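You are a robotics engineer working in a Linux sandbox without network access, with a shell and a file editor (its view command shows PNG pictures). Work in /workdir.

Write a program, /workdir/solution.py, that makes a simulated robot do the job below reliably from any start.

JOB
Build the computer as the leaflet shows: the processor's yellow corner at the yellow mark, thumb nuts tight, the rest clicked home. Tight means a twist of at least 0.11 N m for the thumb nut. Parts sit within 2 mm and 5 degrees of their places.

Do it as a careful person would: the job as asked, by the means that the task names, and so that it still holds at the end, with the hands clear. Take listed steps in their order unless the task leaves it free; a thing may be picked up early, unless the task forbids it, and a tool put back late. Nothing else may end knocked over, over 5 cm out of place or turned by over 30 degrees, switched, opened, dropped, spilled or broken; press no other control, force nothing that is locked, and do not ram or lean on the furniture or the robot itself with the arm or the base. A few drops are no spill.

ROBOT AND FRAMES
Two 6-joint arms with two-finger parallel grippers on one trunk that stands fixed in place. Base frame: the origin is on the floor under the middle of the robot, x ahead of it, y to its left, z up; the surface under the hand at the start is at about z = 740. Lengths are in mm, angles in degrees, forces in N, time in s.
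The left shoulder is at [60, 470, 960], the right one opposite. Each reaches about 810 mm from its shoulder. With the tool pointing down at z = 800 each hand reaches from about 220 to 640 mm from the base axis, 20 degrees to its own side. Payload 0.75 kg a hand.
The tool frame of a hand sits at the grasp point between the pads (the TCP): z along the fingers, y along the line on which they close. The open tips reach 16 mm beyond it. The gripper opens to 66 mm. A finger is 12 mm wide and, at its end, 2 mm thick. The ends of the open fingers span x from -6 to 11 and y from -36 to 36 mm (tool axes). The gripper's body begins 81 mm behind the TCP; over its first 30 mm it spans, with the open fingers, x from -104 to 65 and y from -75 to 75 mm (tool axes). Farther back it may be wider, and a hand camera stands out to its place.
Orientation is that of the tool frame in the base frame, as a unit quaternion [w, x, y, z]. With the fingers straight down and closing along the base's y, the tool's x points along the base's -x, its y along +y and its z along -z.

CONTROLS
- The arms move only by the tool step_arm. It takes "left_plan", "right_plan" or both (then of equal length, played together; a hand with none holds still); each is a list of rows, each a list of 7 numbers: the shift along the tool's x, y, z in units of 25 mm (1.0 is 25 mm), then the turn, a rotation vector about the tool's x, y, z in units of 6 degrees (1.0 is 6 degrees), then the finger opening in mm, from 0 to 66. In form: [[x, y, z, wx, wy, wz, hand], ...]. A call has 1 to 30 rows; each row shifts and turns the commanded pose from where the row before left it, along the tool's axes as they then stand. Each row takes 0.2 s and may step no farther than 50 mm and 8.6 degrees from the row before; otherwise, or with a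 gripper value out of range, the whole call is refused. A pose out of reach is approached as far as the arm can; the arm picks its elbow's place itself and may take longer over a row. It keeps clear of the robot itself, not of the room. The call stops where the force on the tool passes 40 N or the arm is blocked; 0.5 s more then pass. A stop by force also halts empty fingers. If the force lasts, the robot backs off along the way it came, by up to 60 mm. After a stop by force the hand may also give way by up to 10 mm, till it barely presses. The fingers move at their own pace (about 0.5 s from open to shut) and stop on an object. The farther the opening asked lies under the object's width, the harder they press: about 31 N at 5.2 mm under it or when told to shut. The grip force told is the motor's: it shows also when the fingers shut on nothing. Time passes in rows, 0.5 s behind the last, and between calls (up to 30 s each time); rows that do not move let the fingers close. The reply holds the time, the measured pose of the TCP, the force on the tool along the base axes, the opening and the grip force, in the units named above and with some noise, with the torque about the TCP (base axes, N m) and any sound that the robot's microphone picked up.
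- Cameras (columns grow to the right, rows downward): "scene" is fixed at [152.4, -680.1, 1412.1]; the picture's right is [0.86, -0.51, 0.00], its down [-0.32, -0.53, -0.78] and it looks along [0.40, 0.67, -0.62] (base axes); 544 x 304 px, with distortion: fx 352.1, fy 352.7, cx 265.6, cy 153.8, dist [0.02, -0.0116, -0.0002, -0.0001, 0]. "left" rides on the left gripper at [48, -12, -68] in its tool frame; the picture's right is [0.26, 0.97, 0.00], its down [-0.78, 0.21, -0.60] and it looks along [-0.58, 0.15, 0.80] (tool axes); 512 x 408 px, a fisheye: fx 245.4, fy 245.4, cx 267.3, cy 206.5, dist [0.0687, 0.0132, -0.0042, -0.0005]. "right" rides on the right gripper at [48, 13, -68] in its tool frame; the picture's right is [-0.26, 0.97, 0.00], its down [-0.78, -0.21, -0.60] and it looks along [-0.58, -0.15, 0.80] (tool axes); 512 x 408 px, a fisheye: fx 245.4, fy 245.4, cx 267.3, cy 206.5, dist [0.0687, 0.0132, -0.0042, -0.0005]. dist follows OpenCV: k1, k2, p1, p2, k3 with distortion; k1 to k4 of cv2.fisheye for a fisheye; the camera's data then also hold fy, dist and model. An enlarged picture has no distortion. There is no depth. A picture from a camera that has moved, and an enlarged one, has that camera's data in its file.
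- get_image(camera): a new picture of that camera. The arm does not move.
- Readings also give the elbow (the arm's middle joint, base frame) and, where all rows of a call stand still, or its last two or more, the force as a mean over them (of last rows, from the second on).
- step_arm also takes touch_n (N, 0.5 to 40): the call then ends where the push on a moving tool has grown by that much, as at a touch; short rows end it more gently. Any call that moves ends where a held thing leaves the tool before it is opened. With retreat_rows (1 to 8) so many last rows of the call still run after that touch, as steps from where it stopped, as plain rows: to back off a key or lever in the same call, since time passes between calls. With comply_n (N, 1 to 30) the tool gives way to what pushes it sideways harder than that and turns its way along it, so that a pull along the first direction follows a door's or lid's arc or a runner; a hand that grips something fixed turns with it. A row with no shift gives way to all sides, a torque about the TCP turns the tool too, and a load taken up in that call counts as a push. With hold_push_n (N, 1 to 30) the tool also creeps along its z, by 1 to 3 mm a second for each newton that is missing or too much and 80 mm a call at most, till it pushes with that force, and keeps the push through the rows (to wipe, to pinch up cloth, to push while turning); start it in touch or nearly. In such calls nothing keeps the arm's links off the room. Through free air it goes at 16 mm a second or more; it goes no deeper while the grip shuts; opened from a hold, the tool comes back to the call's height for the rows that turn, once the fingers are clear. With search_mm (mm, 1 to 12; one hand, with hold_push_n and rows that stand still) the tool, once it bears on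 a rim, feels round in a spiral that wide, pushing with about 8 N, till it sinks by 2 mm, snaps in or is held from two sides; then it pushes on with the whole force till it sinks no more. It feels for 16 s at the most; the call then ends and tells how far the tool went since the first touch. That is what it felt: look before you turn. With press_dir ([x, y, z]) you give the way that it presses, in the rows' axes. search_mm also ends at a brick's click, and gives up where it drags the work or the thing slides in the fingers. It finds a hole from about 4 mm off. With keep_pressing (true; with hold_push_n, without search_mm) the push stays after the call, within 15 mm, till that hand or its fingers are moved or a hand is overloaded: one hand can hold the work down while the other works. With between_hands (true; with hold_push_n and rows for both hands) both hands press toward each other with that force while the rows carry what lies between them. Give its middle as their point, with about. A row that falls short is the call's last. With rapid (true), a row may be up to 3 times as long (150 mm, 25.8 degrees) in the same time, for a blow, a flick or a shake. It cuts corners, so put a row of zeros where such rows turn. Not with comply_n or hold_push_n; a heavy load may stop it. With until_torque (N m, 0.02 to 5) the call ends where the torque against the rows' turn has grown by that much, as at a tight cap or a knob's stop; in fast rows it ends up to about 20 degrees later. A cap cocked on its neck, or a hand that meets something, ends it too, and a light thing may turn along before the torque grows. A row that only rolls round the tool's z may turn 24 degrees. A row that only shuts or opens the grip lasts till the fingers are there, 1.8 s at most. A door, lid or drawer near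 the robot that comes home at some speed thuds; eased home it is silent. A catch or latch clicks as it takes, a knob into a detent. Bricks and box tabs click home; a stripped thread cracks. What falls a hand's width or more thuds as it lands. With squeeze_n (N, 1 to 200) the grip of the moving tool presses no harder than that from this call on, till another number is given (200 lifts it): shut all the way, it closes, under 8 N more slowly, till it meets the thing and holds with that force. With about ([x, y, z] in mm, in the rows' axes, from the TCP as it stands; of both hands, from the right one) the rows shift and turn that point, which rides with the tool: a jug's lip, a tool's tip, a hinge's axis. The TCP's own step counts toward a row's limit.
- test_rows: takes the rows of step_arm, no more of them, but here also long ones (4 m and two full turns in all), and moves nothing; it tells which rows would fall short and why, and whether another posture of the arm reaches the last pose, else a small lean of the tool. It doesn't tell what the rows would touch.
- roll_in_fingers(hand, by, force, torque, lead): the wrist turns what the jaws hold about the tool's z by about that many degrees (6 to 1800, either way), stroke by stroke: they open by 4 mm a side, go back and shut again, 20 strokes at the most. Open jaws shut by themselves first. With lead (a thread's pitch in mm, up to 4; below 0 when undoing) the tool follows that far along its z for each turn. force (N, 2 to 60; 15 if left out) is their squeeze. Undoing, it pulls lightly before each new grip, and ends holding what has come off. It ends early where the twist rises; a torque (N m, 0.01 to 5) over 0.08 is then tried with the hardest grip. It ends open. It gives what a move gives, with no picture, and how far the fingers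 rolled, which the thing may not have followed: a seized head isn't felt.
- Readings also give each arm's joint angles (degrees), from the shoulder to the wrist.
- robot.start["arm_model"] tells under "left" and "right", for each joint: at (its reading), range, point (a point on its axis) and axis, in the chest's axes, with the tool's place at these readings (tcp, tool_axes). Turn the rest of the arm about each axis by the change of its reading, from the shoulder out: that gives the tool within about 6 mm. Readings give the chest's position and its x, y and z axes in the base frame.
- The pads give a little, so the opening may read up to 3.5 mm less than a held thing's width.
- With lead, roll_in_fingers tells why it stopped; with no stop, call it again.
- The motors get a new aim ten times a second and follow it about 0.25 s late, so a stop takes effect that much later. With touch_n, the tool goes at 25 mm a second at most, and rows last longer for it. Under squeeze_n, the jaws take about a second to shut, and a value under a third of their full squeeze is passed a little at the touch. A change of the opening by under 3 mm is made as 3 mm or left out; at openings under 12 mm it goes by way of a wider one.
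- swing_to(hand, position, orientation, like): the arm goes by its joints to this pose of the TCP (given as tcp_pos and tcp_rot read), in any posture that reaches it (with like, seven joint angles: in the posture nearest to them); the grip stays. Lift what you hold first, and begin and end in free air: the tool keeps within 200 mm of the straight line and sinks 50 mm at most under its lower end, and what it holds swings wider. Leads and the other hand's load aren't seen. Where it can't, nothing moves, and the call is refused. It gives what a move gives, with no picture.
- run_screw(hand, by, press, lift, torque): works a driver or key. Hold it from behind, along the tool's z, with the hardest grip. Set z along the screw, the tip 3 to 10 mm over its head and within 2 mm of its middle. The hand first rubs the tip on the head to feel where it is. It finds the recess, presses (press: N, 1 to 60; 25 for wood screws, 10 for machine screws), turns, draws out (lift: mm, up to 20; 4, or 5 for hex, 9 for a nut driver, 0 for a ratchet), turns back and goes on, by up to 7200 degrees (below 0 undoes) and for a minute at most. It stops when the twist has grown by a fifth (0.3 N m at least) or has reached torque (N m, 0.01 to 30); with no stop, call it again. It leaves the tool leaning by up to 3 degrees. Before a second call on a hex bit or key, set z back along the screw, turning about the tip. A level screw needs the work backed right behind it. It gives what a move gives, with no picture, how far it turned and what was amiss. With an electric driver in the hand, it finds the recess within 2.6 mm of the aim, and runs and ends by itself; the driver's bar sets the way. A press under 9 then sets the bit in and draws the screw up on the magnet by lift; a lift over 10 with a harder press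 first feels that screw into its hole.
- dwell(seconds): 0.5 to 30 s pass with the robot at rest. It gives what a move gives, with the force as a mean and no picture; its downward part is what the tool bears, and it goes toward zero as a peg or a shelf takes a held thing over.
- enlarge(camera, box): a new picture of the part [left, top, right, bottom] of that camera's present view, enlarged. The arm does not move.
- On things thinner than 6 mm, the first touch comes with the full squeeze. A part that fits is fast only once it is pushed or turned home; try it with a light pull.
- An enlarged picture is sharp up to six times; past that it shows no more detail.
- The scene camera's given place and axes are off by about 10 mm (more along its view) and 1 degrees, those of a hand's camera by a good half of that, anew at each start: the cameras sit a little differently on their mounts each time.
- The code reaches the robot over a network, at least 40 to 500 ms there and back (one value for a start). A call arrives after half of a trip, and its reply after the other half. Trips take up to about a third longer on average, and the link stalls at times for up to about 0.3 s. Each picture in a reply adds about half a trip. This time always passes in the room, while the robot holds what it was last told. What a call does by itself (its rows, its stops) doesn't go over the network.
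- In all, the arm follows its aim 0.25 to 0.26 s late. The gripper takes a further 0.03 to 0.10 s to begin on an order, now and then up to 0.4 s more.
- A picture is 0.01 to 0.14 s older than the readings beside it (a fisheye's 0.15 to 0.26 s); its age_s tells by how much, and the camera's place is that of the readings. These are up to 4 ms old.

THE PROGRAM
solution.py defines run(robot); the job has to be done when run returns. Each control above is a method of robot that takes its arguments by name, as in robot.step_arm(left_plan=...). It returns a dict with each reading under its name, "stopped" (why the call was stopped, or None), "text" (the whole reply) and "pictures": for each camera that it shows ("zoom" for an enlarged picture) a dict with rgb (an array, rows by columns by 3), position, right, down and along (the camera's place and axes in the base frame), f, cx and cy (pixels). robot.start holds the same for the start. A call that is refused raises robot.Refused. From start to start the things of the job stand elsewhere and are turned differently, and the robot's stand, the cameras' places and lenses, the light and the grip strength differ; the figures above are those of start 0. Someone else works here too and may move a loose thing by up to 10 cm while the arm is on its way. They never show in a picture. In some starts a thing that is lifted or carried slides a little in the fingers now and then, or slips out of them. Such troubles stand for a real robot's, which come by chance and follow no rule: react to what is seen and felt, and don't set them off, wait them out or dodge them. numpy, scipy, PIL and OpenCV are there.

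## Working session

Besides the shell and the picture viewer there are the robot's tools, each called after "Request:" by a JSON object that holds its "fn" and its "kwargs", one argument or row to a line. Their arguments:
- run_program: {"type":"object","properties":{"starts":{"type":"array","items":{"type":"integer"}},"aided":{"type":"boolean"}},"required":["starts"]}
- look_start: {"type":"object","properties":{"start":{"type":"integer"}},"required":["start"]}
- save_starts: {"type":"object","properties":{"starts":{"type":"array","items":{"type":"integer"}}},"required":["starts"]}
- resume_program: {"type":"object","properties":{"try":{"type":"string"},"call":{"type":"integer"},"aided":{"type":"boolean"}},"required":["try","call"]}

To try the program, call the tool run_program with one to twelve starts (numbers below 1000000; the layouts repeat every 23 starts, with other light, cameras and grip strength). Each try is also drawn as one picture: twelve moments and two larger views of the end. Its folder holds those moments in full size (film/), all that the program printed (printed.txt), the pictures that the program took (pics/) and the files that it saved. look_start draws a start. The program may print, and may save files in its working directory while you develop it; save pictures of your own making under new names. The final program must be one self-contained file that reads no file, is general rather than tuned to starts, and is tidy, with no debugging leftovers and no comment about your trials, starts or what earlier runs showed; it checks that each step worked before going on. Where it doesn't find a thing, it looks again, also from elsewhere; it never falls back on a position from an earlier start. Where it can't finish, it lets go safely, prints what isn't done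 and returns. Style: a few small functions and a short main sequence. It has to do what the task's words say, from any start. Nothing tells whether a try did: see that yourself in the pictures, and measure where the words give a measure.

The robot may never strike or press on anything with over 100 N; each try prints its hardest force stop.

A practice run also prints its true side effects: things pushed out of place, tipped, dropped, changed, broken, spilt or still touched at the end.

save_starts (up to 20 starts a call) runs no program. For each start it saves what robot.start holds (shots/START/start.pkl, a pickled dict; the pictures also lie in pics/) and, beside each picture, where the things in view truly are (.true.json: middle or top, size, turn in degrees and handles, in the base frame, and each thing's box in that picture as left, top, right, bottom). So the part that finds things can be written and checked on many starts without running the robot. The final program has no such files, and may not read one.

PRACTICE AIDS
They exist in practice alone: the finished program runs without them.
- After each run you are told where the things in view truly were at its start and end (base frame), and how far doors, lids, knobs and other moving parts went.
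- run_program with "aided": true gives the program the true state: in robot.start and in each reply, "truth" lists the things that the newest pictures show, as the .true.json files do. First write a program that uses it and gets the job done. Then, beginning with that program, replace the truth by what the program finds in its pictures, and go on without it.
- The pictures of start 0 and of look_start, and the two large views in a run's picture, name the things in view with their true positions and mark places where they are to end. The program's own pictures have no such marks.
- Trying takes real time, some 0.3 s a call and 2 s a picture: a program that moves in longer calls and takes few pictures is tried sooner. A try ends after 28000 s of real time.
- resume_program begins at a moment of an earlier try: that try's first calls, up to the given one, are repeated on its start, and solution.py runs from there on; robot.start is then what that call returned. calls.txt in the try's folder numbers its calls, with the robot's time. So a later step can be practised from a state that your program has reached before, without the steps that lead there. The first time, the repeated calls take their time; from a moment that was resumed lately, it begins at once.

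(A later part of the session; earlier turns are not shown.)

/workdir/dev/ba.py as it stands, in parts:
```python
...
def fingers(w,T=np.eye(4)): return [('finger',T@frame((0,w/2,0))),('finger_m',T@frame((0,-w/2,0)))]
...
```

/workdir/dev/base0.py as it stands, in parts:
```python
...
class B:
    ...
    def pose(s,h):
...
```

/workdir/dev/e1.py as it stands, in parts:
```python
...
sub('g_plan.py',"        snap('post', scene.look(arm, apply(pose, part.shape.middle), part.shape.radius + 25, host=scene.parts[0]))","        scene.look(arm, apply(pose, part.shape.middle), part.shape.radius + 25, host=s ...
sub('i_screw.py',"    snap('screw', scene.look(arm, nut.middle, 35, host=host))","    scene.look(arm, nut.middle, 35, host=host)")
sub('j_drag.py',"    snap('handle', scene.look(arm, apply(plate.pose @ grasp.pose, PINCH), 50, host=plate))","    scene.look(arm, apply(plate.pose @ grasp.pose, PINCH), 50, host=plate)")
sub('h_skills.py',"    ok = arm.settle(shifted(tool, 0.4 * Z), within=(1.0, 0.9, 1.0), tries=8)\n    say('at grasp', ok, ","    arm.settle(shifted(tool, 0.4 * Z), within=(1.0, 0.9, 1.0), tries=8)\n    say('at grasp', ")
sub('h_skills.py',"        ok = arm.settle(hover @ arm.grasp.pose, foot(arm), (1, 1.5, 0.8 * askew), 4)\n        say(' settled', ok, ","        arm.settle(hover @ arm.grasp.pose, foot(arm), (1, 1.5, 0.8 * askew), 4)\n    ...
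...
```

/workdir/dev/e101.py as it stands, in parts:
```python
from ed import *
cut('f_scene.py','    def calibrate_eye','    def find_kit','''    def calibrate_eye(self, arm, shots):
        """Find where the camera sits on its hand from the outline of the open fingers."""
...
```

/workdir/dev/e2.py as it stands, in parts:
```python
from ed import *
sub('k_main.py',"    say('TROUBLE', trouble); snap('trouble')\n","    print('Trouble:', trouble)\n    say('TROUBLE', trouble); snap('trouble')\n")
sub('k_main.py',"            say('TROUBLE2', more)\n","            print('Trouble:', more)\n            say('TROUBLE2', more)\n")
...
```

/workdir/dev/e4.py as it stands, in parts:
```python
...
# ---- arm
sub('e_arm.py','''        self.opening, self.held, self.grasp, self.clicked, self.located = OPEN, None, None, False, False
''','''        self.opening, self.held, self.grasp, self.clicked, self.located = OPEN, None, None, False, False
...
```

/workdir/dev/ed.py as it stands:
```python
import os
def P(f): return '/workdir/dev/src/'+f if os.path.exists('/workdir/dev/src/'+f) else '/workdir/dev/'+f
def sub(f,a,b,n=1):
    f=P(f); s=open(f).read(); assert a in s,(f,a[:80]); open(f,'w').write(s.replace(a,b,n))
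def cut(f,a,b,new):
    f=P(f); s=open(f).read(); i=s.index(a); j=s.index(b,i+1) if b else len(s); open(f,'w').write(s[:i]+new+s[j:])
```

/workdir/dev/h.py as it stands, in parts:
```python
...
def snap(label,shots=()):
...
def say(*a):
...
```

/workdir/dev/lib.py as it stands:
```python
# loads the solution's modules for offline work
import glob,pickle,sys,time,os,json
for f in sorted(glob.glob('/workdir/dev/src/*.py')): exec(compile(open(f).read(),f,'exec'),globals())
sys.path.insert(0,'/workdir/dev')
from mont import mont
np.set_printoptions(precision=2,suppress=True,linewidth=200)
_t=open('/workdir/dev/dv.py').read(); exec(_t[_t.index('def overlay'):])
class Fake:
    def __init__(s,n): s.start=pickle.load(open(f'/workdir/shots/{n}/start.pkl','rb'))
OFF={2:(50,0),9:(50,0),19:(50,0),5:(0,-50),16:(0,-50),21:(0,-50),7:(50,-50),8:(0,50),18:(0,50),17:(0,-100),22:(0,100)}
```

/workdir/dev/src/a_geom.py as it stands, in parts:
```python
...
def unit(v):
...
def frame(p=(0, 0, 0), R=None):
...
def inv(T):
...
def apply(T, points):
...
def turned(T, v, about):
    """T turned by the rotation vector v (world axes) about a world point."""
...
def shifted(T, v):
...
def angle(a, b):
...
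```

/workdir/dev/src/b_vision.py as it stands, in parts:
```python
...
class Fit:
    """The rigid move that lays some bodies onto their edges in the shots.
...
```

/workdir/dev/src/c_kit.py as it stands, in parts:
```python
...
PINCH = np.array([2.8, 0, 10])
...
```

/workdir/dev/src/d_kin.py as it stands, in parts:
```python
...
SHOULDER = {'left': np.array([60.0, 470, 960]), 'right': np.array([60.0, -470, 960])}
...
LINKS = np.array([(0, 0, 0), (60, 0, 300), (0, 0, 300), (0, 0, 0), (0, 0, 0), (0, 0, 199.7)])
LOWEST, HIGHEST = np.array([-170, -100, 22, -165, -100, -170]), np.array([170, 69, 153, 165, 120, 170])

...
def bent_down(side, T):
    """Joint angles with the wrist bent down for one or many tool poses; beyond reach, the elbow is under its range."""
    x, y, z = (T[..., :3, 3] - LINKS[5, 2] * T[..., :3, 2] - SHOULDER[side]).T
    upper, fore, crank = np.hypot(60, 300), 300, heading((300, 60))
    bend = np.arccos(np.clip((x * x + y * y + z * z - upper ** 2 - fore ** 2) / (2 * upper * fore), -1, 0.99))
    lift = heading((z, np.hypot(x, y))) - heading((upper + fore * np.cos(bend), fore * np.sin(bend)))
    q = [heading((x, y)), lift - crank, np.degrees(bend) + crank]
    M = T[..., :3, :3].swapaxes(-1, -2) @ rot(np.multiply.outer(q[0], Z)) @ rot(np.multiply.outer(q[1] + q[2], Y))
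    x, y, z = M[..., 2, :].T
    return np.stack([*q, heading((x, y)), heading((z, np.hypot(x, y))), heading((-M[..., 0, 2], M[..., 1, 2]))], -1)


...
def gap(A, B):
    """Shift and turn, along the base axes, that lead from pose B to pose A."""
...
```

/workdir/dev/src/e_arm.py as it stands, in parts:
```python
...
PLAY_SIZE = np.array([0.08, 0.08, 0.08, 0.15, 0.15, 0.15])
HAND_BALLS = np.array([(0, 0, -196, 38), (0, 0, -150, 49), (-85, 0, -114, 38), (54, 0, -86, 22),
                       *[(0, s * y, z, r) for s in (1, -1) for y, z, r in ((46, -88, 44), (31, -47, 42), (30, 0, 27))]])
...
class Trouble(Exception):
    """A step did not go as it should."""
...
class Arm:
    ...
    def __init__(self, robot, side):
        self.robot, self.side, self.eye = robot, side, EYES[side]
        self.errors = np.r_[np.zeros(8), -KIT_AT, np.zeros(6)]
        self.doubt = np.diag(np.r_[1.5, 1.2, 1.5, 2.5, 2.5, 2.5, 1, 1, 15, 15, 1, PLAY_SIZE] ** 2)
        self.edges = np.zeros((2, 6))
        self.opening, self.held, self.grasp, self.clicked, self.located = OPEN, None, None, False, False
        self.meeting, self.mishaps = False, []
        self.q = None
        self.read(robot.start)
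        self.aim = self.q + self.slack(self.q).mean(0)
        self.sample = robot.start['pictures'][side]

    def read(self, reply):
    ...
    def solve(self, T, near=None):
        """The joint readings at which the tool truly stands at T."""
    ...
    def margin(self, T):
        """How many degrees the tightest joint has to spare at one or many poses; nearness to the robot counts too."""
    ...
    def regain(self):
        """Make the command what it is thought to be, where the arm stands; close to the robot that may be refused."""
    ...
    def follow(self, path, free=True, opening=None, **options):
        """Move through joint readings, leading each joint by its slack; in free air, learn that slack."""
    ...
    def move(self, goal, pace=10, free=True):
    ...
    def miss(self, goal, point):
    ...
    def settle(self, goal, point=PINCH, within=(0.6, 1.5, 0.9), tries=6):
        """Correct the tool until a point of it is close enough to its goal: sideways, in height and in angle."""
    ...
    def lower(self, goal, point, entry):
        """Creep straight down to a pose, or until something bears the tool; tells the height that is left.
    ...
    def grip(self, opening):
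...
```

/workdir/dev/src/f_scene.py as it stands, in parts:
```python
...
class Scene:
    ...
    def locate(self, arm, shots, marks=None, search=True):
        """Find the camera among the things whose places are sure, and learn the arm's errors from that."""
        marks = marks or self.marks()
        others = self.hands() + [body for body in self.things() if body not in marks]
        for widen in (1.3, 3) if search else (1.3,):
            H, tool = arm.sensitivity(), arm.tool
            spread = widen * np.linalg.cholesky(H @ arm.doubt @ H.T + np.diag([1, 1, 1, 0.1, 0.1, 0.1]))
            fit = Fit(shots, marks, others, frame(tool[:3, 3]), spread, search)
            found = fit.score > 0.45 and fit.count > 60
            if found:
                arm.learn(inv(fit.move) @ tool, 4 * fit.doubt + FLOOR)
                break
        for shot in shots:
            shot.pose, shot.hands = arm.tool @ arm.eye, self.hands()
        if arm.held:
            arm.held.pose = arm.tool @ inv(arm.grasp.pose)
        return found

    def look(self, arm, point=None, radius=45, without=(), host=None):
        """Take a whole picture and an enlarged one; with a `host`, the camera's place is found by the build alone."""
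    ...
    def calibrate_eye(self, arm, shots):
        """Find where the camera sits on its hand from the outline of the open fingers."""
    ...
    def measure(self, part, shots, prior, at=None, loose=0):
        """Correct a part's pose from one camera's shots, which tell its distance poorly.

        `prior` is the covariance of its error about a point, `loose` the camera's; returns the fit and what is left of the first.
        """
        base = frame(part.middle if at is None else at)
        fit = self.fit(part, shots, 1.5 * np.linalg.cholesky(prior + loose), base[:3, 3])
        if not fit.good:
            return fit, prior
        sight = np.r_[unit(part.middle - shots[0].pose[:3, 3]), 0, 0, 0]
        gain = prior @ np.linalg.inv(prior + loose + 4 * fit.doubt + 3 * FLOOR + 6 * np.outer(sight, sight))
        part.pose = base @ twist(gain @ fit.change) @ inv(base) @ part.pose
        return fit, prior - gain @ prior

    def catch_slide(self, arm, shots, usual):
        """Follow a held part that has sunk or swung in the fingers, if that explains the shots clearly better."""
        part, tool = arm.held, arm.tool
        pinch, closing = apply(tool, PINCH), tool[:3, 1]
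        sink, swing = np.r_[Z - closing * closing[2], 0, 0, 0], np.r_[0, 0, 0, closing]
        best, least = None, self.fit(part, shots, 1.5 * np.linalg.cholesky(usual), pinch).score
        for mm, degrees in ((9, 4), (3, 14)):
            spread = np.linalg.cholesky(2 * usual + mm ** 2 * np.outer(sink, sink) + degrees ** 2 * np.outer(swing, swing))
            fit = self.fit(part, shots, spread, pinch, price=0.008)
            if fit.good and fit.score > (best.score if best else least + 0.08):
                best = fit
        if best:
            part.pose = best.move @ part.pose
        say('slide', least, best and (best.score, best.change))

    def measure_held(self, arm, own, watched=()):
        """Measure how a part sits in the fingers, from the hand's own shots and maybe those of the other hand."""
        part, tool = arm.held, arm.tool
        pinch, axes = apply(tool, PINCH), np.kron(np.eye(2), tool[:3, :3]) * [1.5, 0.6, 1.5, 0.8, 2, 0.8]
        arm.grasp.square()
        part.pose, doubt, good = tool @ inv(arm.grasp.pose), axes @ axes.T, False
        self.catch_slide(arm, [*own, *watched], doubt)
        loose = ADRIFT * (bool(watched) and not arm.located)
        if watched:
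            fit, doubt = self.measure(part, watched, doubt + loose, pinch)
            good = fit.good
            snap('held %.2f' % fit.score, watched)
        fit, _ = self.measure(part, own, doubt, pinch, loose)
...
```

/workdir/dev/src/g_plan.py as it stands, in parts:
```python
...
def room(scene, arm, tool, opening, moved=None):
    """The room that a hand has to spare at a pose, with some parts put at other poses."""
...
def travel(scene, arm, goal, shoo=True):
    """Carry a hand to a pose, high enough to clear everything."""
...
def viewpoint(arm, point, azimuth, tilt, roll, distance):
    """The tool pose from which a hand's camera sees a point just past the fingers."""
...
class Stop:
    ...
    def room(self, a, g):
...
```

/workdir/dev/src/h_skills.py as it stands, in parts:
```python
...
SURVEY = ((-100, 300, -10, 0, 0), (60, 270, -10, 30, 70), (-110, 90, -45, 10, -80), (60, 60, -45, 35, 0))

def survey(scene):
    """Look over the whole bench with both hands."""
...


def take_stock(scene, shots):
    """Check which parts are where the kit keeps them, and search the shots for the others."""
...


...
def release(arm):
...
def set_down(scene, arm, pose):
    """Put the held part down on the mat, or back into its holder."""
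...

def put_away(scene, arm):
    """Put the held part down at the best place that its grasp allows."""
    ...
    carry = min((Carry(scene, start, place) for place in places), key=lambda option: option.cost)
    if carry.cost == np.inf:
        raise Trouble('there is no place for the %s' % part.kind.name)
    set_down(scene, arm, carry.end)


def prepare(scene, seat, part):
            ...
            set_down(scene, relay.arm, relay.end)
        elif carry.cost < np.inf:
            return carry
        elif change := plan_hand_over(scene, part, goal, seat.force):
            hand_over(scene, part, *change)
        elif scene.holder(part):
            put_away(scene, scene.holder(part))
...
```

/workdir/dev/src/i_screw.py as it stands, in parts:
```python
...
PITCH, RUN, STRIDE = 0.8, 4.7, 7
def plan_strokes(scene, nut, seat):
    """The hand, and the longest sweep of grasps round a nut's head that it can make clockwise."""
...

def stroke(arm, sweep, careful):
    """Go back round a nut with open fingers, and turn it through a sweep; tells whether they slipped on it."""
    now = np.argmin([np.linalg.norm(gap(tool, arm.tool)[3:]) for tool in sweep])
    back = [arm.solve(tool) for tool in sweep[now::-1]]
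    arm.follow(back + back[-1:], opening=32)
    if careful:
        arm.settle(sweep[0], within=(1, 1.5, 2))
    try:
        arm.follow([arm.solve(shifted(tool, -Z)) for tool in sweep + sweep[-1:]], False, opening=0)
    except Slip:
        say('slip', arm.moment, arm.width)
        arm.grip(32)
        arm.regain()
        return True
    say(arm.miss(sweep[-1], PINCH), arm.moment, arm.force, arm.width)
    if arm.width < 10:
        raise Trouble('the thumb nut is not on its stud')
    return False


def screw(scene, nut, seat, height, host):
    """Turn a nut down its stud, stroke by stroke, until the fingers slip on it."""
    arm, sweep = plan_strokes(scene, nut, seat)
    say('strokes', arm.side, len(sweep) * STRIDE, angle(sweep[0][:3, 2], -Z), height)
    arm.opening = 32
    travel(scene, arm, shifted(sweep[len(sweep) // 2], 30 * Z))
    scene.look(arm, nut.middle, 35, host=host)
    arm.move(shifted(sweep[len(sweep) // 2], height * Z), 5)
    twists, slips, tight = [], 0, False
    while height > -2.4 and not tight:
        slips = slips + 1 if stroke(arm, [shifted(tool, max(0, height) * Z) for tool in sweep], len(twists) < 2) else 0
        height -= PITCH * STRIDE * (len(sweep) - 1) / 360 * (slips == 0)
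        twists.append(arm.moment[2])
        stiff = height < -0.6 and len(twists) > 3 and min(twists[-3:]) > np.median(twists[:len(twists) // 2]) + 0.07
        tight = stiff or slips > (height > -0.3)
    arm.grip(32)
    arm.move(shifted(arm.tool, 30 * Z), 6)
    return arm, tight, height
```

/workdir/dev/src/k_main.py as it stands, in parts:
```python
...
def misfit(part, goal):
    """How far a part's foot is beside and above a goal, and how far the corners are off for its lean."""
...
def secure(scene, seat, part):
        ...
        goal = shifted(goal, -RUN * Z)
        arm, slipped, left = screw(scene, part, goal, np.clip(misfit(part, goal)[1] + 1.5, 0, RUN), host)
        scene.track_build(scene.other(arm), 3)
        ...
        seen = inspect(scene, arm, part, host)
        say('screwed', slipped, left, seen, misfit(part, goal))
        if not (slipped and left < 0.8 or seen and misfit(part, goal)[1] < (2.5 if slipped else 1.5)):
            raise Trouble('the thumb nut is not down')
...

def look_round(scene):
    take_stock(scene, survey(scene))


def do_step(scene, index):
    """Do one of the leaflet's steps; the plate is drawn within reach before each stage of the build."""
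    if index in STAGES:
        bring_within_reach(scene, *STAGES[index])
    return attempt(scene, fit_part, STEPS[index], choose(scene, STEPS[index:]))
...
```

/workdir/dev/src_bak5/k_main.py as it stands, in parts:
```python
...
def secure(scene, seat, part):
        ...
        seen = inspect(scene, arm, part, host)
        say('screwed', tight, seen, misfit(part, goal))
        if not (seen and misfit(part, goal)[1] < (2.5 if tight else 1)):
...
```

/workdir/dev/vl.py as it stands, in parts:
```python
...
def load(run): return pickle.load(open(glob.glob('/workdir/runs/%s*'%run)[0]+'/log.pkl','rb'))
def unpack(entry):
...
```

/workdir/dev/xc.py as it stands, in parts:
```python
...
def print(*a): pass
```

```bash
cd /workdir/dev; cat > e102.py <<'EOF'
from ed import *
cut('h_skills.py','def survey(scene)','def take_stock','''def tour(scene, arm):
    """Look over one half of the bench."""
    side, shots = np.sign(SHOULDER[arm.side][1]), []
    for x, y, azimuth, tilt, roll in SURVEY:
        travel(scene, arm, viewpoint(arm, np.array([x, y * side, 0]), azimuth * side, tilt, roll * side, 300))
        shots += scene.look(arm)
        snap('survey', shots[-1:]); say(arm.errors[:11], arm.margin(arm.tool))
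    return shots


def survey(scene):
    return [shot for arm in scene.arms for shot in tour(scene, arm)]


''')
sub('k_main.py','''def look_round(scene):
    take_stock''','''def look_round(scene):
    """Check each camera's place on its hand against several backgrounds, and see where the parts are."""
    for arm in scene.arms:
        before = arm.eye
        scene.calibrate_eye(arm, tour(scene, arm))
        if np.linalg.norm(gap(arm.eye, before)[:3]) > 2:
            arm.doubt = FIRST_DOUBT.copy()
    take_stock''')
sub('e_arm.py','''        self.doubt = np.diag(np.r_[1.5, 1.2, 1.5, 2.5, 2.5, 2.5, 1, 1, 15, 15, 1, PLAY_SIZE] ** 2)
        self.edges = np.zeros((2, 6))
''','''        self.doubt, self.edges = FIRST_DOUBT, np.zeros((2, 6))
''')
sub('k_main.py','FIRST_DOUBT.copy()','FIRST_DOUBT')
sub('e_arm.py','''HAND_BALLS =''','''FIRST_DOUBT = np.diag(np.r_[1.5, 1.2, 1.5, 2.5, 2.5, 2.5, 1, 1, 15, 15, 1, PLAY_SIZE] ** 2)
HAND_BALLS =''')
sub('f_scene.py','''            spread = widen * np.linalg.cholesky(H @ arm.doubt @ H.T + np.diag([1, 1, 1, 0.1, 0.1, 0.1]))
            fit = Fit(shots, marks, others, frame(tool[:3, 3]), spread, search)
            found = fit.score > 0.45 and fit.count > 60
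''','''            spread = np.linalg.cholesky(H @ arm.doubt @ H.T + np.diag([1, 1, 1, 0.1, 0.1, 0.1]))
            fit = Fit(shots, marks, others, frame(tool[:3, 3]), widen * spread, search)
            surprise = np.sum(np.linalg.solve(spread, fit.change) ** 2)
            found = fit.score > 0.45 and fit.count > 50 + 12 * surprise
            if not found or surprise > 10: say('locate', arm.side, len(marks), found, widen, fit.score, fit.count, surprise)
''')
sub('f_scene.py','''        sight = np.r_[unit(part.middle - shots[0].pose[:3, 3]), 0, 0, 0]
''','''        sight = np.r_[unit(part.middle - shots[0].pose[:3, 3]), 0, 0, 0] * min(1, 70 / part.shape.radius)
''')
cut('f_scene.py','    def catch_slide','    def measure_held','''    def catch_slide(self, arm, shots, usual):
        """Follow a held part that has sunk or swung in the fingers, if that explains the shots clearly better."""
        part, tool = arm.held, arm.tool
        pinch, closing = apply(tool, PINCH), tool[:3, 1]
        sink, swing = np.r_[Z - closing * closing[2], 0, 0, 0], np.r_[0, 0, 0, closing]
        start = best = part.pose
        plain = least = self.fit(part, shots, 1.5 * np.linalg.cholesky(usual), pinch).score
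        far = [(turn, 4, 10) for turn in (-25, 25, -50, 50, -75, 75)]
        for turn, mm, degrees in [(0, 9, 4), (0, 3, 14)] + far * (plain < 0.45):
            spread = np.linalg.cholesky(2 * usual + mm ** 2 * np.outer(sink, sink) + degrees ** 2 * np.outer(swing, swing))
            part.pose = turned(start, turn * closing, pinch)
            fit = self.fit(part, shots, spread, pinch, price=0.008)
            say(' try', turn, fit.score, fit.count, fit.change)
            if fit.good and fit.score > max(least, plain + (0.2 if turn else 0.08)):
                best, least = fit.move @ part.pose, fit.score
        part.pose = best
        say('slide', plain, least, gap(best, start))

''')
sub('d_kin.py','[-170, -100, 22,','[-170, -100, 28,')
sub('d_kin.py','-1, 0.99))','-1, 0.9627))')
EOF
python e102.py; cat final.py; grep -n "slide\|TROUBLE\|INSTALL" /workdir/runs/045_start225/say.txt | head -20 | cut -c1-200; grep -n "slide" /workdir/runs/045_start*/say.txt | awk '{ if ($4<0.45) print }' | wc -l;  grep -c "slide" /workdir/runs/045_start*/say.txt
```

```text
# builds the tidy solution: src without the say/snap statements
import ast,glob,sys,re,builtins
head=open('/workdir/dev/head.txt').read()
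src=''.join(open(f).read() for f in sorted(glob.glob('/workdir/dev/src/*.py')))
tree=ast.parse(src); lines=src.split('\n'); drop=set()
for n in ast.walk(tree):
    if isinstance(n,ast.Expr) and isinstance(n.value,ast.Call) and getattr(n.value.func,'id','') in('say','snap'):
        for l in range(n.lineno,n.end_lineno+1): drop.add(l-1)
        assert re.match(r'\s*(say|snap)\(',lines[n.lineno-1]),lines[n.lineno-1]
        for m in ast.walk(n):
            if isinstance(m,ast.Call) and getattr(m.func,'attr','') in('look','pictures','settle','move','call'): print('SIDE EFFECT',lines[n.lineno-1])
out=head+'\n'.join(l for i,l in enumerate(lines) if i not in drop)
tree=ast.parse(out)
# crude lint: unused locals, unused or undefined globals
defined={n.name for n in tree.body if isinstance(n,(ast.FunctionDef,ast.ClassDef))}
for n in tree.body:
    if isinstance(n,ast.Assign): defined|={m.id for t in n.targets for m in ast.walk(t) if isinstance(m,ast.Name)}
    if isinstance(n,(ast.Import,ast.ImportFrom)): defined|={(a.asname or a.name) for a in n.names}
loads=[m.id for m in ast.walk(tree) if isinstance(m,ast.Name) and isinstance(m.ctx,ast.Load)]
print('unused globals',defined-set(loads)-{'run'})
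attrs={m.attr for m in ast.walk(tree) if isinstance(m,ast.Attribute) and isinstance(m.ctx,ast.Load)}
print('unused methods',[f.name for c in tree.body if isinstance(c,ast.ClassDef) for f in c.body if isinstance(f,ast.FunctionDef) and f.name not in attrs and f.name[0]!='_'])
print('unused attrs',{m.attr for m in ast.walk(tree) if isinstance(m,ast.Attribute) and isinstance(m.ctx,ast.Store)}-attrs)
for top in tree.body:
  for f in ([top] if isinstance(top,ast.FunctionDef) else [g for g in top.body if isinstance(g,ast.FunctionDef)] if isinstance(top,ast.ClassDef) else []):
    st={m.id for m in ast.walk(f) if isinstance(m,ast.Name) and isinstance(m.ctx,ast.Store)}|{m.arg for m in ast.walk(f) if isinstance(m,ast.arg)}|{m.name for m in ast.walk(f) if isinstance(m,(ast.ExceptHandler,ast.FunctionDef)) and m.name and m is not f}
    ld={m.id for m in ast.walk(f) if isinstance(m,ast.Name) and isinstance(m.ctx,ast.Load)}
    if st-ld-{'_','self'}: print('unused in',f.name,st-ld-{'_','self'})
    if ld-st-defined-set(dir(builtins)): print('UNDEFINED in',f.name,ld-st-defined-set(dir(builtins)))
print(len(out.split('\n')),'lines; longest',max(map(len,out.split('\n'))))
open(sys.argv[1] if len(sys.argv)>1 else '/workdir/solution.py','w').write(out)
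33:[33 65s] INSTALL motherboard left 0.09 [ 13.92  88.1   23.62   0.   175.     0.  ] 5.0 11.37930814648017
41:[62 145s] slide 0.11 None
44:[73 163s] slide 0.1 None
47:[84 180s] slide 0.11 None
50:[95 196s] slide 0.11 None
57:[123 238s] slide 0.59 None
59:[131 252s] slide 0.59 None
62:[142 269s] slide 0.62 None
65:[153 286s] slide 0.51 None
68:[162 300s] slide 0.55 None
74:[222 372s] slide 0.46 None
76:[230 386s] slide 0.42 None
79:[240 399s] slide 0.42 None
85:[294 465s] slide 0.31 (np.float64(0.47093368263666396), array([ 4.94,  0.05,  1.17, -0.01,  0.31,  0.  ]))
91:[357 542s] TROUBLE the motherboard does not go into its place
92:[362 549s] slide 0.84 None
95:[369 566s] INSTALL motherboard left 1.73 [ 14.75  87.63  20.36   0.02 154.31   0.4 ] 25.69 20.494018323255247
97:[385 592s] slide 0.24 (np.float64(0.5783957565094021), array([  1.35,   0.26,  -4.38,   0.66, -17.08,   0.54]))
100:[393 607s] slide 0.58 None
103:[400 618s] slide 0.57 None
143
/workdir/runs/045_start207/say.txt:47
/workdir/runs/045_start211/say.txt:172
/workdir/runs/045_start213/say.txt:47
/workdir/runs/045_start216/say.txt:103
/workdir/runs/045_start218/say.txt:53
/workdir/runs/045_start219/say.txt:46
/workdir/runs/045_start220/say.txt:46
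/workdir/runs/045_start222/say.txt:44
/workdir/runs/045_start223/say.txt:51
/workdir/runs/045_start225/say.txt:58
/workdir/runs/045_start226/say.txt:51
/workdir/runs/045_start228/say.txt:49
```

```bash
cd /workdir/dev; cat > t81.py <<'EOF'
import sys,re
ARG=sys.argv[:]; __name__='x'
exec(open('/workdir/dev/vl.py').read())
def say(*a): OUT.append(a)
for d in sorted(glob.glob('/workdir/runs/%s*'%ARG[1])):
    if d.endswith('211'): continue
    L=load(d.split('/')[-1]); 
    low={int(m.group(1)):float(m.group(2)) for m in re.finditer(r'\[(\d+) \d+s\] slide ([\d.]+)',open(d+'/say.txt').read()) if float(m.group(2))<0.45}
    for n in list(low)[:int(ARG[2])]:
        es=[e for e in L if e[0]==n and e[1].startswith('held')]
        shots=[]
        for e in es[::-1]: sc,s=unpack(e); shots+=s
        arm=[a for a in sc.arms if a.held][0]; part=arm.held; tool=arm.tool
        axes=np.kron(np.eye(2), tool[:3, :3]) * [1.5, 0.6, 1.5, 0.8, 2, 0.8]
        part.pose=tool@inv(arm.grasp.pose); OUT=[]; t=time.time()
        sc.catch_slide(arm,shots,axes@axes.T)
        print(d[-3:],n,part.kind.name,len(shots),'plain %.2f best %.2f'%OUT[-1][1:3],OUT[-1][3].round(0),' '.join('%d:%.2f/%d'%o[1:4] for o in OUT[:-1]),'t%.0f'%(time.time()-t))
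EOF
python t81.py 045 6
```

```text
Traceback (most recent call last):
  File "/workdir/dev/t81.py", line 16, in <module>
    sc.catch_slide(arm,shots,axes@axes.T)
    ~~~~~~~~~~~~~~^^^^^^^^^^^^^^^^^^^^^^^
  File "/workdir/dev/src/f_scene.py", line 158, in catch_slide
    for turn, mm, degrees in [(0, 9, 4), (0, 3, 14)] + far * (plain < 0.45):
                                                       ~~~~^~~~~~~~~~~~~~~~
TypeError: can't multiply sequence by non-int of type 'numpy.bool'
```

```bash
cd /workdir/dev; cat > e103.py <<'EOF'
from ed import *
sub('f_scene.py','''        far = [(turn, 4, 10) for turn in (-25, 25, -50, 50, -75, 75)]
        for turn, mm, degrees in [(0, 9, 4), (0, 3, 14)] + far * (plain < 0.45):
''','''        far = [(turn, 4, 10) for turn in (-25, 25, -50, 50, -75, 75) if plain < 0.45]
        for turn, mm, degrees in [(0, 9, 4), (0, 3, 14)] + far:
''')
EOF
python e103.py; python t81.py 045 6
```

```text
213 73 motherboard 4 plain 0.39 best 0.72 [  1.   1. -10.   5.  -1.   0.] 0:0.70/4003 0:0.72/4165 -25:0.66/3764 25:0.21/1276 -50:0.18/1049 50:0.15/508 -75:0.16/622 75:0.15/258 t7
213 81 motherboard 4 plain 0.35 best 0.72 [ 1.  1. -7.  5.  0.  1.] 0:0.72/4131 0:0.71/4033 -25:0.52/3031 25:0.25/1593 -50:0.15/922 50:0.17/641 -75:0.16/639 75:0.15/345 t7
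213 91 motherboard 4 plain 0.50 best 0.70 [ 0.  0. -7.  5. -0.  1.] 0:0.69/4033 0:0.70/4071 t3
216 79 motherboard 4 plain 0.44 best 0.44 [0. 0. 0. 0. 0. 0.] 0:0.44/2153 0:0.44/2144 -25:0.40/1915 25:0.28/1367 -50:0.18/738 50:0.21/723 -75:0.14/345 75:0.10/191 t7
216 399 motherboard 4 plain 0.19 best 0.43 [-3. -0.  3. -1. 17.  2.] 0:0.36/1673 0:0.34/1596 -25:0.43/1963 25:0.15/753 -50:0.14/539 50:0.14/563 -75:0.15/206 75:0.19/527 t7
216 574 motherboard 4 plain 0.43 best 0.43 [0. 0. 0. 0. 0. 0.] 0:0.44/2306 0:0.43/2264 -25:0.34/1923 25:0.38/2051 -50:0.17/369 50:0.18/578 -75:0.16/174 75:0.14/394 t8
216 592 motherboard 4 plain 0.45 best 0.45 [0. 0. 0. 0. 0. 0.] 0:0.44/2311 0:0.44/2305 -25:0.36/1973 25:0.30/1679 -50:0.15/457 50:0.17/528 -75:0.15/152 75:0.18/554 t8
216 658 motherboard 4 plain 0.45 best 0.45 [0. 0. 0. 0. 0. 0.] 0:0.45/2342 0:0.45/2334 t3
216 946 motherboard 4 plain 0.43 best 0.43 [0. 0. 0. 0. 0. 0.] 0:0.42/1858 0:0.41/1822 -25:0.36/1637 25:0.30/1382 -50:0.18/385 50:0.15/452 -75:0.15/152 75:0.13/342 t7
219 1452 power button 4 plain 0.41 best 0.41 [0. 0. 0. 0. 0. 0.] 0:0.47/127 0:0.41/113 -25:0.32/57 25:0.45/123 -50:0.31/71 50:0.19/60 -75:0.30/74 75:0.28/85 t3
222 87 motherboard 4 plain 0.43 best 0.76 [ 0.  1. -7.  4. -0.  0.] 0:0.76/3896 0:0.76/3868 -25:0.64/3293 25:0.22/1300 -50:0.17/647 50:0.16/780 -75:0.16/470 75:0.12/97 t7
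223 1669 drive 4 plain 0.41 best 0.69 [  1.  -0. -17.  -0.  -1.   0.] 0:0.69/656 0:0.41/425 -25:0.41/368 25:0.40/378 -50:0.13/89 50:0.15/110 -75:0.22/162 75:0.19/140 t5
225 62 motherboard 4 plain 0.12 best 0.56 [-6.  0. 18. -2. 50. -2.] 0:0.12/878 0:0.12/850 -25:0.10/784 25:0.29/1453 -50:0.12/652 50:0.56/2706 -75:0.13/631 75:0.23/174 t8
225 73 motherboard 4 plain 0.11 best 0.11 [0. 0. 0. 0. 0. 0.] 0:0.12/775 0:0.11/759 -25:0.10/737 25:0.14/726 -50:0.10/525 50:0.16/753 -75:0.11/424 75:0.17/94 t8
225 84 motherboard 4 plain 0.11 best 0.11 [0. 0. 0. 0. 0. 0.] 0:0.11/801 0:0.12/746 -25:0.10/740 25:0.15/816 -50:0.12/636 50:0.17/835 -75:0.11/498 75:0.18/288 t8
225 95 motherboard 4 plain 0.11 best 0.11 [0. 0. 0. 0. 0. 0.] 0:0.12/823 0:0.11/769 -25:0.10/666 25:0.14/782 -50:0.11/558 50:0.16/365 -75:0.09/383 75:0.14/85 t8
225 230 motherboard 4 plain 0.41 best 0.41 [0. 0. 0. 0. 0. 0.] 0:0.38/1964 0:0.41/2059 -25:0.20/1042 25:0.23/1232 -50:0.16/519 50:0.17/407 -75:0.17/487 75:0.13/76 t7
225 240 motherboard 4 plain 0.42 best 0.42 [0. 0. 0. 0. 0. 0.] 0:0.42/2167 0:0.42/2112 -25:0.19/1118 25:0.23/1220 -50:0.15/615 50:0.17/386 -75:0.19/540 75:0.14/81 t7
226 912 thumb nut 4 plain 0.33 best 0.55 [  7.  -3.   1.  -5. -10.  -0.] 0:0.53/202 0:0.55/211 -25:0.55/212 25:0.41/162 -50:0.46/172 50:0.19/72 -75:0.16/54 75:0.25/110 t4
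226 1697 power button 4 plain 0.43 best 0.43 [0. 0. 0. 0. 0. 0.] 0:0.43/113 0:0.42/108 -25:0.33/58 25:0.39/100 -50:0.39/81 50:0.24/61 -75:0.37/76 75:0.23/66 t3
226 1705 power button 4 plain 0.44 best 0.44 [0. 0. 0. 0. 0. 0.] 0:0.44/114 0:0.43/113 -25:0.36/63 25:0.46/128 -50:0.42/90 50:0.28/75 -75:0.30/72 75:0.22/68 t3
```

```bash
cd /workdir/dev; cat > e104.py <<'EOF'
from ed import *
cut('i_screw.py','def stroke(arm','    arm.grip(32)\n    arm.move(shifted(arm.tool, 30','''def stroke(arm, sweep, careful):
    """Go back round a nut with open fingers and turn it through a sweep; tells the twist, or None if they slip on it."""
    now = np.argmin([np.linalg.norm(gap(tool, arm.tool)[3:]) for tool in sweep])
    back = [arm.solve(tool) for tool in sweep[now::-1]]
    arm.follow(back + back[-1:], opening=32)
    say(' start', arm.miss(sweep[0], PINCH))
    if careful or np.linalg.norm(arm.miss(sweep[0], PINCH)) > 2.5:
        arm.settle(sweep[0], within=(1, 1.5, 2))
    try:
        arm.follow([arm.solve(shifted(tool, -Z)) for tool in sweep + sweep[-1:]], False, opening=0)
    except Slip:
        say('slip', arm.moment, arm.width)
        arm.grip(32)
        arm.regain()
        return None
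    say(arm.miss(sweep[-1], PINCH), arm.moment, arm.force, arm.width)
    if arm.width < 10 or np.linalg.norm(arm.miss(sweep[-1], PINCH)) > 6:
        raise Trouble('the thumb nut is not on its stud')
    return arm.moment[2]


def screw(scene, nut, seat, height, host):
    """Turn a nut down its stud, stroke by stroke, until it has twice been too stiff for the fingers."""
    arm, sweep = plan_strokes(scene, nut, seat)
    say('strokes', arm.side, len(sweep) * STRIDE, angle(sweep[0][:3, 2], -Z), height)
    arm.opening = 32
    travel(scene, arm, shifted(sweep[len(sweep) // 2], 30 * Z))
    scene.look(arm, nut.middle, 35, host=host)
    arm.move(shifted(sweep[len(sweep) // 2], height * Z), 5)
    stiff = []
    while height > -6 and sum(stiff[-8:]) < 2:
        torque = stroke(arm, [shifted(tool, max(0, height) * Z) for tool in sweep], len(stiff) < 2)
        height -= PITCH * STRIDE * (len(sweep) - 1) / 360 * (0.2 if torque is None else 1)
        stiff.append(torque is None or height < 0.5 and torque > 0.17 + 0.008 * height)
''')
sub('i_screw.py','return arm, tight, height','return arm, sum(stiff[-8:]) > 1, height')
sub('k_main.py','arm, slipped, left','arm, tight, left')
sub('k_main.py',"say('screwed', slipped,","say('screwed', tight,")
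sub('k_main.py',"(slipped and left < 0.8 or seen and misfit(part, goal)[1] < (2.5 if slipped else 1.5))","(tight and left < 0.8 or seen and misfit(part, goal)[1] < (2.5 if tight else 1.5))")
sub('h_skills.py','''    if carry.cost == np.inf:
        raise Trouble('there is no place for the %s' % part.kind.name)
    set_down(scene, arm, carry.end)
''','''    if carry.cost < np.inf:
        set_down(scene, arm, carry.end)
    else:
        lay_back(scene, arm)
''')
sub('h_skills.py','''def put_away(''','''def lay_back(scene, arm):
    """Lower the hand to where it took its part up, so that the ground rights a part that has swung in the fingers."""
    part, tool = arm.held, arm.held.rested @ arm.grasp.meant
    high = shifted(tool, part.shape.radius * Z)
    if min(arm.margin(tool), arm.margin(high), room(scene, arm, tool, arm.width, {part: frame(-999 * Z)})) < 0:
        raise Trouble('there is no place for the %s' % part.kind.name)
    travel(scene, arm, high)
    arm.lower(tool, PINCH, 0)
    release(arm)
    part.pose = part.rested


def put_away(''')
EOF
python e104.py; python - <<'EOF'
import glob,re,numpy as np
for d in sorted(glob.glob('/workdir/runs/045*')):
    v=[]
    for l in open(d+'/say.txt'):
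        m=re.match(r'\[\d+ \d+s\] \[([^\]]*)\] \[([^\]]*)\] \[([^\]]*)\] ([\d.]+)$',l.strip())
        if m:
            a=np.array(m.group(1).split(),float)
            if len(a)==3: v.append(np.linalg.norm(a))
    v=np.array(v); 
    if len(v): print(d[-3:],len(v),np.percentile(v,[50,90,100]).round(1),(v>6).sum())
EOF
grep -h "DRAG\|haul\|blocked" /workdir/runs/045_start228/say.txt | cut -c1-170 | head -60
```

```text
[195 306s] DRAG 26.88 6.42 0.71 [-12.  36.   0.] 6.0 1 [125.5  -93.    25.83]
[203 331s] haul [-3.39 43.39 -0.02  0.26 -0.48  5.71] [-0.46  6.1   0.  ] [ -3.9 -10.7  -0.7] 15.6
[204 332s] haul [-4.21 42.51 -0.23  0.29 -0.47  5.61] [-0.69  7.16  0.  ] [ -6.  -13.6  -1.1] 15.6
[205 333s] haul [-4.3  42.43 -0.25  0.23 -0.48  5.63] [-0.93  8.3   0.  ] [ -2.  -11.9  -0.8] 15.6
[206 334s] haul [-3.86 36.29 -0.35 -0.35 -0.19  4.63] [-1.12  8.64  0.  ] [ 2.1 -7.  -4.4] 15.6
[207 336s] haul [-0.13 24.84 -0.48 -0.38 -0.29  3.5 ] [-0.89  8.3   0.  ] [ 3.  -9.5 -6.7] 15.6
[208 337s] haul [-0.1  17.93 -0.82 -0.35 -0.08  2.63] [-0.76  8.58  0.  ] [  1.4 -11.7  -4.2] 15.6
[209 338s] haul [ 0.58  8.29 -0.68 -0.44 -0.18  1.22] [-0.6   8.49  0.  ] [ 2.  -9.4 -5.9] 15.6
[210 339s] haul [ 2.91 -1.81 -0.84 -0.53  0.05 -0.07] [-0.22  8.24  0.  ] [-0.8 -9.3 -4.8] 15.6
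```

```bash
cd /workdir/dev; grep -A12 "strokes" /workdir/runs/045_start228/say.txt | head -24 | cut -c1-170; grep -c blocked /workdir/runs/04[2-6]*/say.txt | grep -v ":0"; cat x10.py
```

```text
[342 608s] strokes right 182 0.0 4.7
[355 644s] [ 0.06 -0.01  2.04] [-0.19  0.57  1.46] [ 0.07 -0.04  0.06] [0.9 1.3 0. ] 16.3
[358 659s] [-1.73 -0.45 -0.21] [ 1.02  0.63 -0.38] [-0.14  0.12  0.08] [1.1 1.3 2.4] 16.3
[360 673s] [ 0.02 -0.16 -0.23] [ 0.52  0.38 -0.04] [-0.22  0.01  0.07] [2.3 1.5 1.5] 16.3
[362 686s] [-1.06  0.43 -0.91] [ 1.6   0.24 -0.61] [-0.15  0.15  0.03] [1.1 0.1 4. ] 16.3
[364 699s] [-0.05  0.66 -0.21] [0.38 0.24 0.01] [0.01 0.   0.03] [2.5 1.2 0.7] 16.3
[366 713s] [0.59 2.49 0.48] [0.17 0.84 0.74] [-0.18  0.11  0.05] [2.5 1.2 1.9] 16.3
[368 726s] [-0.99 -0.24 -0.65] [1.27 0.75 0.53] [-0.21  0.07  0.04] [2.4 2.1 1.2] 16.3
[370 740s] [-0.49  0.06 -0.44] [ 1.36  0.32 -0.15] [-0.2   0.13  0.06] [0.3 0.3 1.6] 16.3
[372 754s] [-0.87 -0.82  0.38] [1.69 0.41 0.47] [-0.18  0.12  0.07] [1.8 1.1 1.8] 16.3
[374 767s] [-0.02 -1.37 -1.51] [ 1.27  0.53 -0.99] [0.05 0.12 0.04] [1.  1.7 1.2] 16.3
[376 780s] [ 0.78 -1.78 -0.89] [ 0.41  0.04 -0.36] [-0.15  0.06  0.07] [3.3 1.5 1.4] 16.3
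[378 795s] [ 0.55 -1.53 -0.51] [ 0.56  0.13 -0.24] [-0.15  0.06  0.04] [3.3 0.  0.8] 16.3
--
[461 952s] strokes left 126 35.0 4.7
[476 982s] [ 1.77 -2.34  4.11] [-7.21 -0.11 -8.68] [-0.24 -0.15  0.18] [-2.3 -0.6 -0.4] 16.3
[484 1001s] [ 1.51 -2.58  5.79] [-4.89  1.75 -6.52] [-0.05 -0.01  0.08] [ 0.  -3.   0.8] 16.3
[486 1013s] [ 2.36 -0.08  3.55] [-7.99 -1.32 -6.35] [0.   0.11 0.13] [ 2.1 -2.4 -0.5] 16.3
[488 1026s] [ 1.01  3.6  -5.05] [ -5.58   6.26 -19.14] [-0.05 -0.07  0.07] [-2.7  0.2  9.3] 0.0
[488 1026s] TROUBLE the thumb nut is not on its stud
[495 1038s] build 0.75 [ 2.78 -0.5  -0.45 -0.08  0.01 -1.27] [-11.96  33.3    0.     0.     0.     4.86]
[497 1040s] build 0.76 [-0.05 -0.17 -0.42 -0.08  0.01 -0.03] [-11.98  33.28   0.     0.     0.     4.83]
   #498 step_arm: stopped in row 7 (left hand): the force on the tool passed its limit at 40 N (the readings are from after the stop); the commanded pose is now the measu
[498 1044s] TROUBLE the left arm stopped in row 7 (left hand): the force on the tool passed its limit at 40 N (the readings are from after the stop); the commanded pose i
/workdir/runs/042_start163/say.txt:4
/workdir/runs/042_start165/say.txt:4
/workdir/runs/042_start166/say.txt:86
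/workdir/runs/042_start171/say.txt:2
/workdir/runs/042_start175/say.txt:4
/workdir/runs/042_start181/say.txt:2
/workdir/runs/045_start207/say.txt:2
/workdir/runs/045_start211/say.txt:6
/workdir/runs/045_start216/say.txt:8
/workdir/runs/045_start218/say.txt:4
/workdir/runs/045_start219/say.txt:6
/workdir/runs/045_start226/say.txt:6
def experiment(scene):
    n=start_number()
    if n in (225,41):
        for k in range(14): scene.arms[0].call('dwell',seconds=30)
        scene.robot.get_image(camera='left')
    else:
        begin(scene); attempt(scene,look_round)
        carry=prepare(scene,STEPS[0],scene.parts[1])
        pick(scene,carry.arm,scene.parts[1],carry.grasp)
        for k in range(4): scene.arms[0].call('dwell',seconds=30)
    builtins.print([l for l in SAY if 'heard' in l])
T0=time.time()
LAST=16; WALL=6000
```

```bash
cd /workdir/dev; python - <<'EOF'
import glob,re,numpy as np
for d in sorted(glob.glob('/workdir/runs/045*')):
    v=[]
    for l in open(d+'/say.txt'):
        m=re.match(r'\[\d+ \d+s\] \[([^\]]*)\] \[([^\]]*)\] \[([^\]]*)\] \[([^\]]*)\] ([\d.]+)$',l.strip())
        if m: v.append([np.linalg.norm(np.array(m.group(k).split(),float)) for k in (1,2)])
    v=np.array(v); 
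    if len(v): print(d[-3:],len(v),np.percentile(v[:,0],[50,90,100]).round(1),(v[:,0]>2.5).sum(),np.percentile(v[:,1],[50,90,100]).round(1),(v[:,1]>6).sum())
EOF
grep -h "DRAG\|haul\|blocked" /workdir/runs/045_start219/say.txt | cut -c1-150 | head -40; grep -h "DRAG\|TROUBLE.*blocked" /workdir/runs/045_start{207,218,226,213,220,222,223}/say.txt | cut -c1-150
```

```text
207 81 [1.8 5.8 7.3] 32 [2.1 5.2 6.5] 5
211 85 [1.4 3.1 4.7] 16 [2.7 7.  9.6] 15
213 88 [1.7 4.  6.6] 23 [1.5 3.3 6.7] 5
216 105 [1.2 6.3 9.2] 25 [1.9 6.2 7.6] 13
218 79 [2.  4.4 5.6] 33 [2.  3.5 7.3] 1
219 80 [1.4 5.1 8.6] 15 [1.7 5.4 9. ] 8
220 89 [1.4 2.8 4.8] 14 [2.7 4.5 5.6] 0
222 89 [1.5 3.6 6.2] 16 [2.5 4.5 6.9] 4
223 90 [ 1.4  9.4 11.2] 18 [2.2 8.  9.9] 14
225 138 [1.3 3.  5.3] 27 [1.8 3.7 5.2] 0
226 116 [1.6 4.8 7.5] 36 [ 2.6  7.4 20.6] 22
228 94 [1.4 2.7 6.5] 12 [ 2.8  7.7 20.9] 19
[103 176s] DRAG 15.54 5.76 0.41 [-12.  36.   0.] 0.0 1 [  80.5  -127.     25.41]
[116 214s] haul [-11.16  36.33   0.07   0.31  -0.42   0.33] [-1.83  5.93  0.  ] [ -2.8 -10.1   0. ] 15.6
[117 215s] haul [-11.04  36.3    0.08   0.35  -0.47   0.35] [-2.09  7.07  0.  ] [ -2.  -13.2  -0.3] 15.6
[118 216s] haul [-10.81  36.17   0.12   0.51  -0.61   0.47] [-2.31  8.21  0.  ] [ -1.3 -13.1  -0.7] 15.6
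[119 217s] haul [-10.47  34.62   0.31   0.39  -0.45   0.45] [-2.5   9.16  0.  ] [  3.7 -12.9   0.3] 15.6
[120 218s] haul [-10.35  34.4    0.3    0.34  -0.48   0.45] [-2.73 10.28  0.  ] [  0.  -15.9  -0.2] 15.6
[121 220s] haul [-7.55 28.44  0.16 -0.07 -0.53  0.24] [-2.62 10.64  0.  ] [ -0.6 -13.2  -0.2] 15.6
[122 221s] haul [11.83 -4.65  0.21 -0.95 -0.64 -1.7 ] [-0.24  7.48  0.  ] [ 0.  -8.9 -0.3] 15.8
[1081 2381s] DRAG 7.13 2.03 0.68 [-16. -34.   0.] 0.0 1 [  65.5  -127.     24.79]
[1096 2424s] haul [  6.58 -79.11  -0.4   -0.64   0.71  -0.83] [ 0.51 -6.15 -0.  ] [10.4 16.6  1.5] 15.6
[1097 2425s] haul [  7.05 -79.36  -0.54  -0.72   0.78  -0.88] [ 0.67 -7.35 -0.  ] [ 9.4 18.6  0. ] 15.6
[1098 2426s] haul [  7.05 -79.39  -0.55  -0.71   0.79  -0.89] [ 0.83 -8.51 -0.  ] [ 3.2 15.7 -0.4] 15.6
[1099 2427s] haul [  7.16 -79.23  -0.66  -0.67   0.75  -0.88] [ 1.   -9.65 -0.  ] [ 6.8 19.6  0.9] 15.6
[1100 2428s] haul [  7.21 -77.94  -0.64  -0.39   0.63  -0.91] [  1.19 -10.64  -0.  ] [ 1.  16.5  0.6] 15.6
[1101 2429s] haul [  7.52 -77.18  -0.66  -0.35   0.58  -0.89] [  1.43 -11.7   -0.  ] [ 3.2 19.  -0.4] 15.6
[1102 2430s] haul [  7.59 -77.01  -0.75  -0.36   0.59  -0.89] [  1.68 -12.83  -0.  ] [ 4.2 21.9 -0.3] 15.6
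[1103 2432s] haul [  7.34 -73.87  -0.93   0.     0.23  -0.71] [  1.92 -13.56  -0.  ] [-0.2 19.1  0. ] 15.6
   #1104 step_arm: stopped in row 2 (right hand): the arm was blocked; the commanded pose is now the measured one
[1104 2433s] TROUBLE the right arm stopped in row 2 (right hand): the arm was blocked; the commanded pose is now the measured one
[1115 2447s] DRAG 6.27 2.12 0.61 [-16. -34.   0.] 0.0 1 [  65.5  -127.     24.79]
[1124 2474s] haul [  8.13 -72.95  -0.51  -0.74   0.87  -0.93] [ 0.67 -6.18 -0.  ] [ 9.3 16.7 -1.6] 15.6
[1125 2475s] haul [  8.   -72.96  -0.55  -0.73   0.89  -1.03] [ 0.79 -7.34 -0.  ] [ 5.4 14.6 -4.7] 15.6
[1126 2476s] haul [  8.   -72.85  -0.52  -0.76   0.88  -1.12] [ 0.9  -8.49 -0.  ] [ 7.7 18.4 -3.1] 15.6
[1127 2478s] haul [  7.95 -72.67  -0.64  -0.75   0.94  -1.04] [ 1.01 -9.64 -0.  ] [ 6.9 18.8 -3.1] 15.6
[1128 2479s] haul [  9.41 -67.78  -0.86   0.26  -0.02  -0.7 ] [  1.33 -10.14  -0.  ] [-2.2 11.4 -2.9] 15.6
[1129 2480s] haul [  9.51 -67.69  -0.93  -0.18   0.4   -0.81] [  1.72 -11.27  -0.  ] [ 0.4 18.6 -1.3] 15.6
[1130 2481s] haul [  9.46 -67.69  -0.99  -0.3    0.57  -0.85] [  2.1  -12.41  -0.  ] [ 2.9 22.2  0.3] 15.6
[1131 2482s] haul [  9.46 -67.59  -1.02  -0.3    0.58  -0.85] [  2.48 -13.53  -0.  ] [ 1.1 21.5 -1.2] 15.6
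   #1132 step_arm: stopped in row 2 (right hand): the arm was blocked; the commanded pose is now the measured one
[1132 2483s] TROUBLE the right arm stopped in row 2 (right hand): the arm was blocked; the commanded pose is now the measured one
[1143 2502s] DRAG 5.9 2.98 0.79 [-16. -34.   0.] 0.0 1 [  65.5  -127.     26.04]
[1153 2533s] haul [  9.58 -64.24  -0.22  -0.52   0.17  -0.7 ] [ 0.91 -6.13 -0.  ] [ 4.5 13.4 -1.3] 15.6
[1154 2534s] haul [  9.61 -64.23  -0.32  -0.56   0.19  -0.67] [ 1.07 -7.29 -0.  ] [ 3.7 14.3 -3.9] 15.6
[1155 2536s] haul [  9.58 -64.23  -0.3   -0.64   0.36  -0.71] [ 1.23 -8.45 -0.  ] [ 4.1 16.5 -2.4] 15.6
[1156 2537s] haul [  9.66 -63.95  -0.44  -0.58   0.23  -0.8 ] [ 1.41 -9.57 -0.  ] [ 3.2 16.  -4.3] 15.6
[1157 2538s] haul [  9.76 -63.65  -0.42  -0.62   0.28  -0.69] [  1.6  -10.69  -0.  ] [ 1.7 19.3 -3.6] 15.6
[1158 2539s] haul [  9.77 -63.55  -0.53  -0.51   0.19  -0.8 ] [  1.79 -11.83  -0.  ] [ 1.7 17.   0.2] 15.6
[1159 2540s] haul [  9.97 -62.96  -0.61  -0.39   0.27  -0.76] [  2.02 -12.9   -0.  ] [-1.2 18.6  0.6] 15.6
[1160 2541s] haul [  9.51 -61.64  -0.64  -0.43   0.2   -0.62] [  2.19 -13.88  -0.  ] [-1.7 20.  -0.7] 15.6
   #1161 step_arm: stopped in row 2 (right hand): the arm was blocked; the commanded pose is now the measured one
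[141 246s] DRAG 15.97 5.76 0.42 [-12.  36.   0.] 0.0 1 [  95.5  -127.     25.41]
[1141 2417s] DRAG 8.76 4.17 0.71 [-24. -14.   0.] -6.0 1 [  65.5  -127.     24.79]
[1165 2453s] TROUBLE the right arm stopped in row 2 (right hand): the arm was blocked; the commanded pose is now the measured one
[137 241s] DRAG 8.92 5.38 0.39 [-12.  36.   0.] 0.0 1 [  80.5  -127.     25.41]
[1348 2880s] DRAG 5.71 1.83 0.6 [-16. -34.   0.] 0.0 1 [  65.5  -127.     24.79]
[1372 2934s] TROUBLE the right arm stopped in row 2 (right hand): the arm was blocked; the commanded pose is now the measured one
[1383 2949s] DRAG 5.1 1.93 0.54 [-16. -34.   0.] 0.0 1 [  65.5  -127.     24.79]
[1406 2989s] TROUBLE the right arm stopped in row 2 (right hand): the arm was blocked; the commanded pose is now the measured one
[102 181s] DRAG 43.13 7.94 2.22 [-28.  46.   0.] 6.0 1 [ 125.5  -127.     26.04]
[119 216s] TROUBLE the right arm stopped in row 2 (right hand): the arm was blocked; the commanded pose is now the measured one
[131 236s] DRAG 42.71 9.4 0.99 [-24.  66.   0.] 0.0 1 [  80.5  -127.     25.83]
[151 280s] TROUBLE the right arm stopped in row 2 (right hand): the arm was blocked; the commanded pose is now the measured one
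[164 304s] DRAG 41.88 9.4 1.17 [-24.  66.   0.] 0.0 1 [  65.5  -127.     25.83]
[196 360s] DRAG 12.02 6.39 1.66 [-16.  16.   0.] 18.0 1 [ -29.8  -110.6    21.41]
[1329 2781s] DRAG 13.06 3.23 0.97 [-28. -24.   0.] 6.0 1 [  65.5  -127.     25.83]
[1353 2816s] TROUBLE the right arm stopped in row 2 (right hand): the arm was blocked; the commanded pose is now the measured one
[120 184s] DRAG 8.38 5.32 0.38 [-12.  36.   0.] 0.0 1 [  80.5  -127.     25.41]
[1064 2256s] DRAG 7.22 2.02 0.73 [-36.  -4.   0.] 0.0 1 [ -29.8 -110.6   20. ]
[116 246s] DRAG 22.31 7.3 0.92 [ 0. 66.  0.] 0.0 1 [  65.5  -127.     25.41]
[1129 2829s] DRAG 13.15 2.08 1.04 [-36.  -4.   0.] 6.0 1 [ -29.8 -110.6   20. ]
[165 273s] DRAG 8.91 5.39 0.38 [-12.  36.   0.] 0.0 1 [  80.5  -127.     25.41]
[1119 2537s] DRAG 8.78 2.02 0.76 [-36.  -4.   0.] 0.0 1 [ -29.8 -110.6   20. ]
[117 224s] DRAG 26.02 6.3 1.86 [-12.  36.   0.] 12.0 1 [125.5  -93.    25.83]
```

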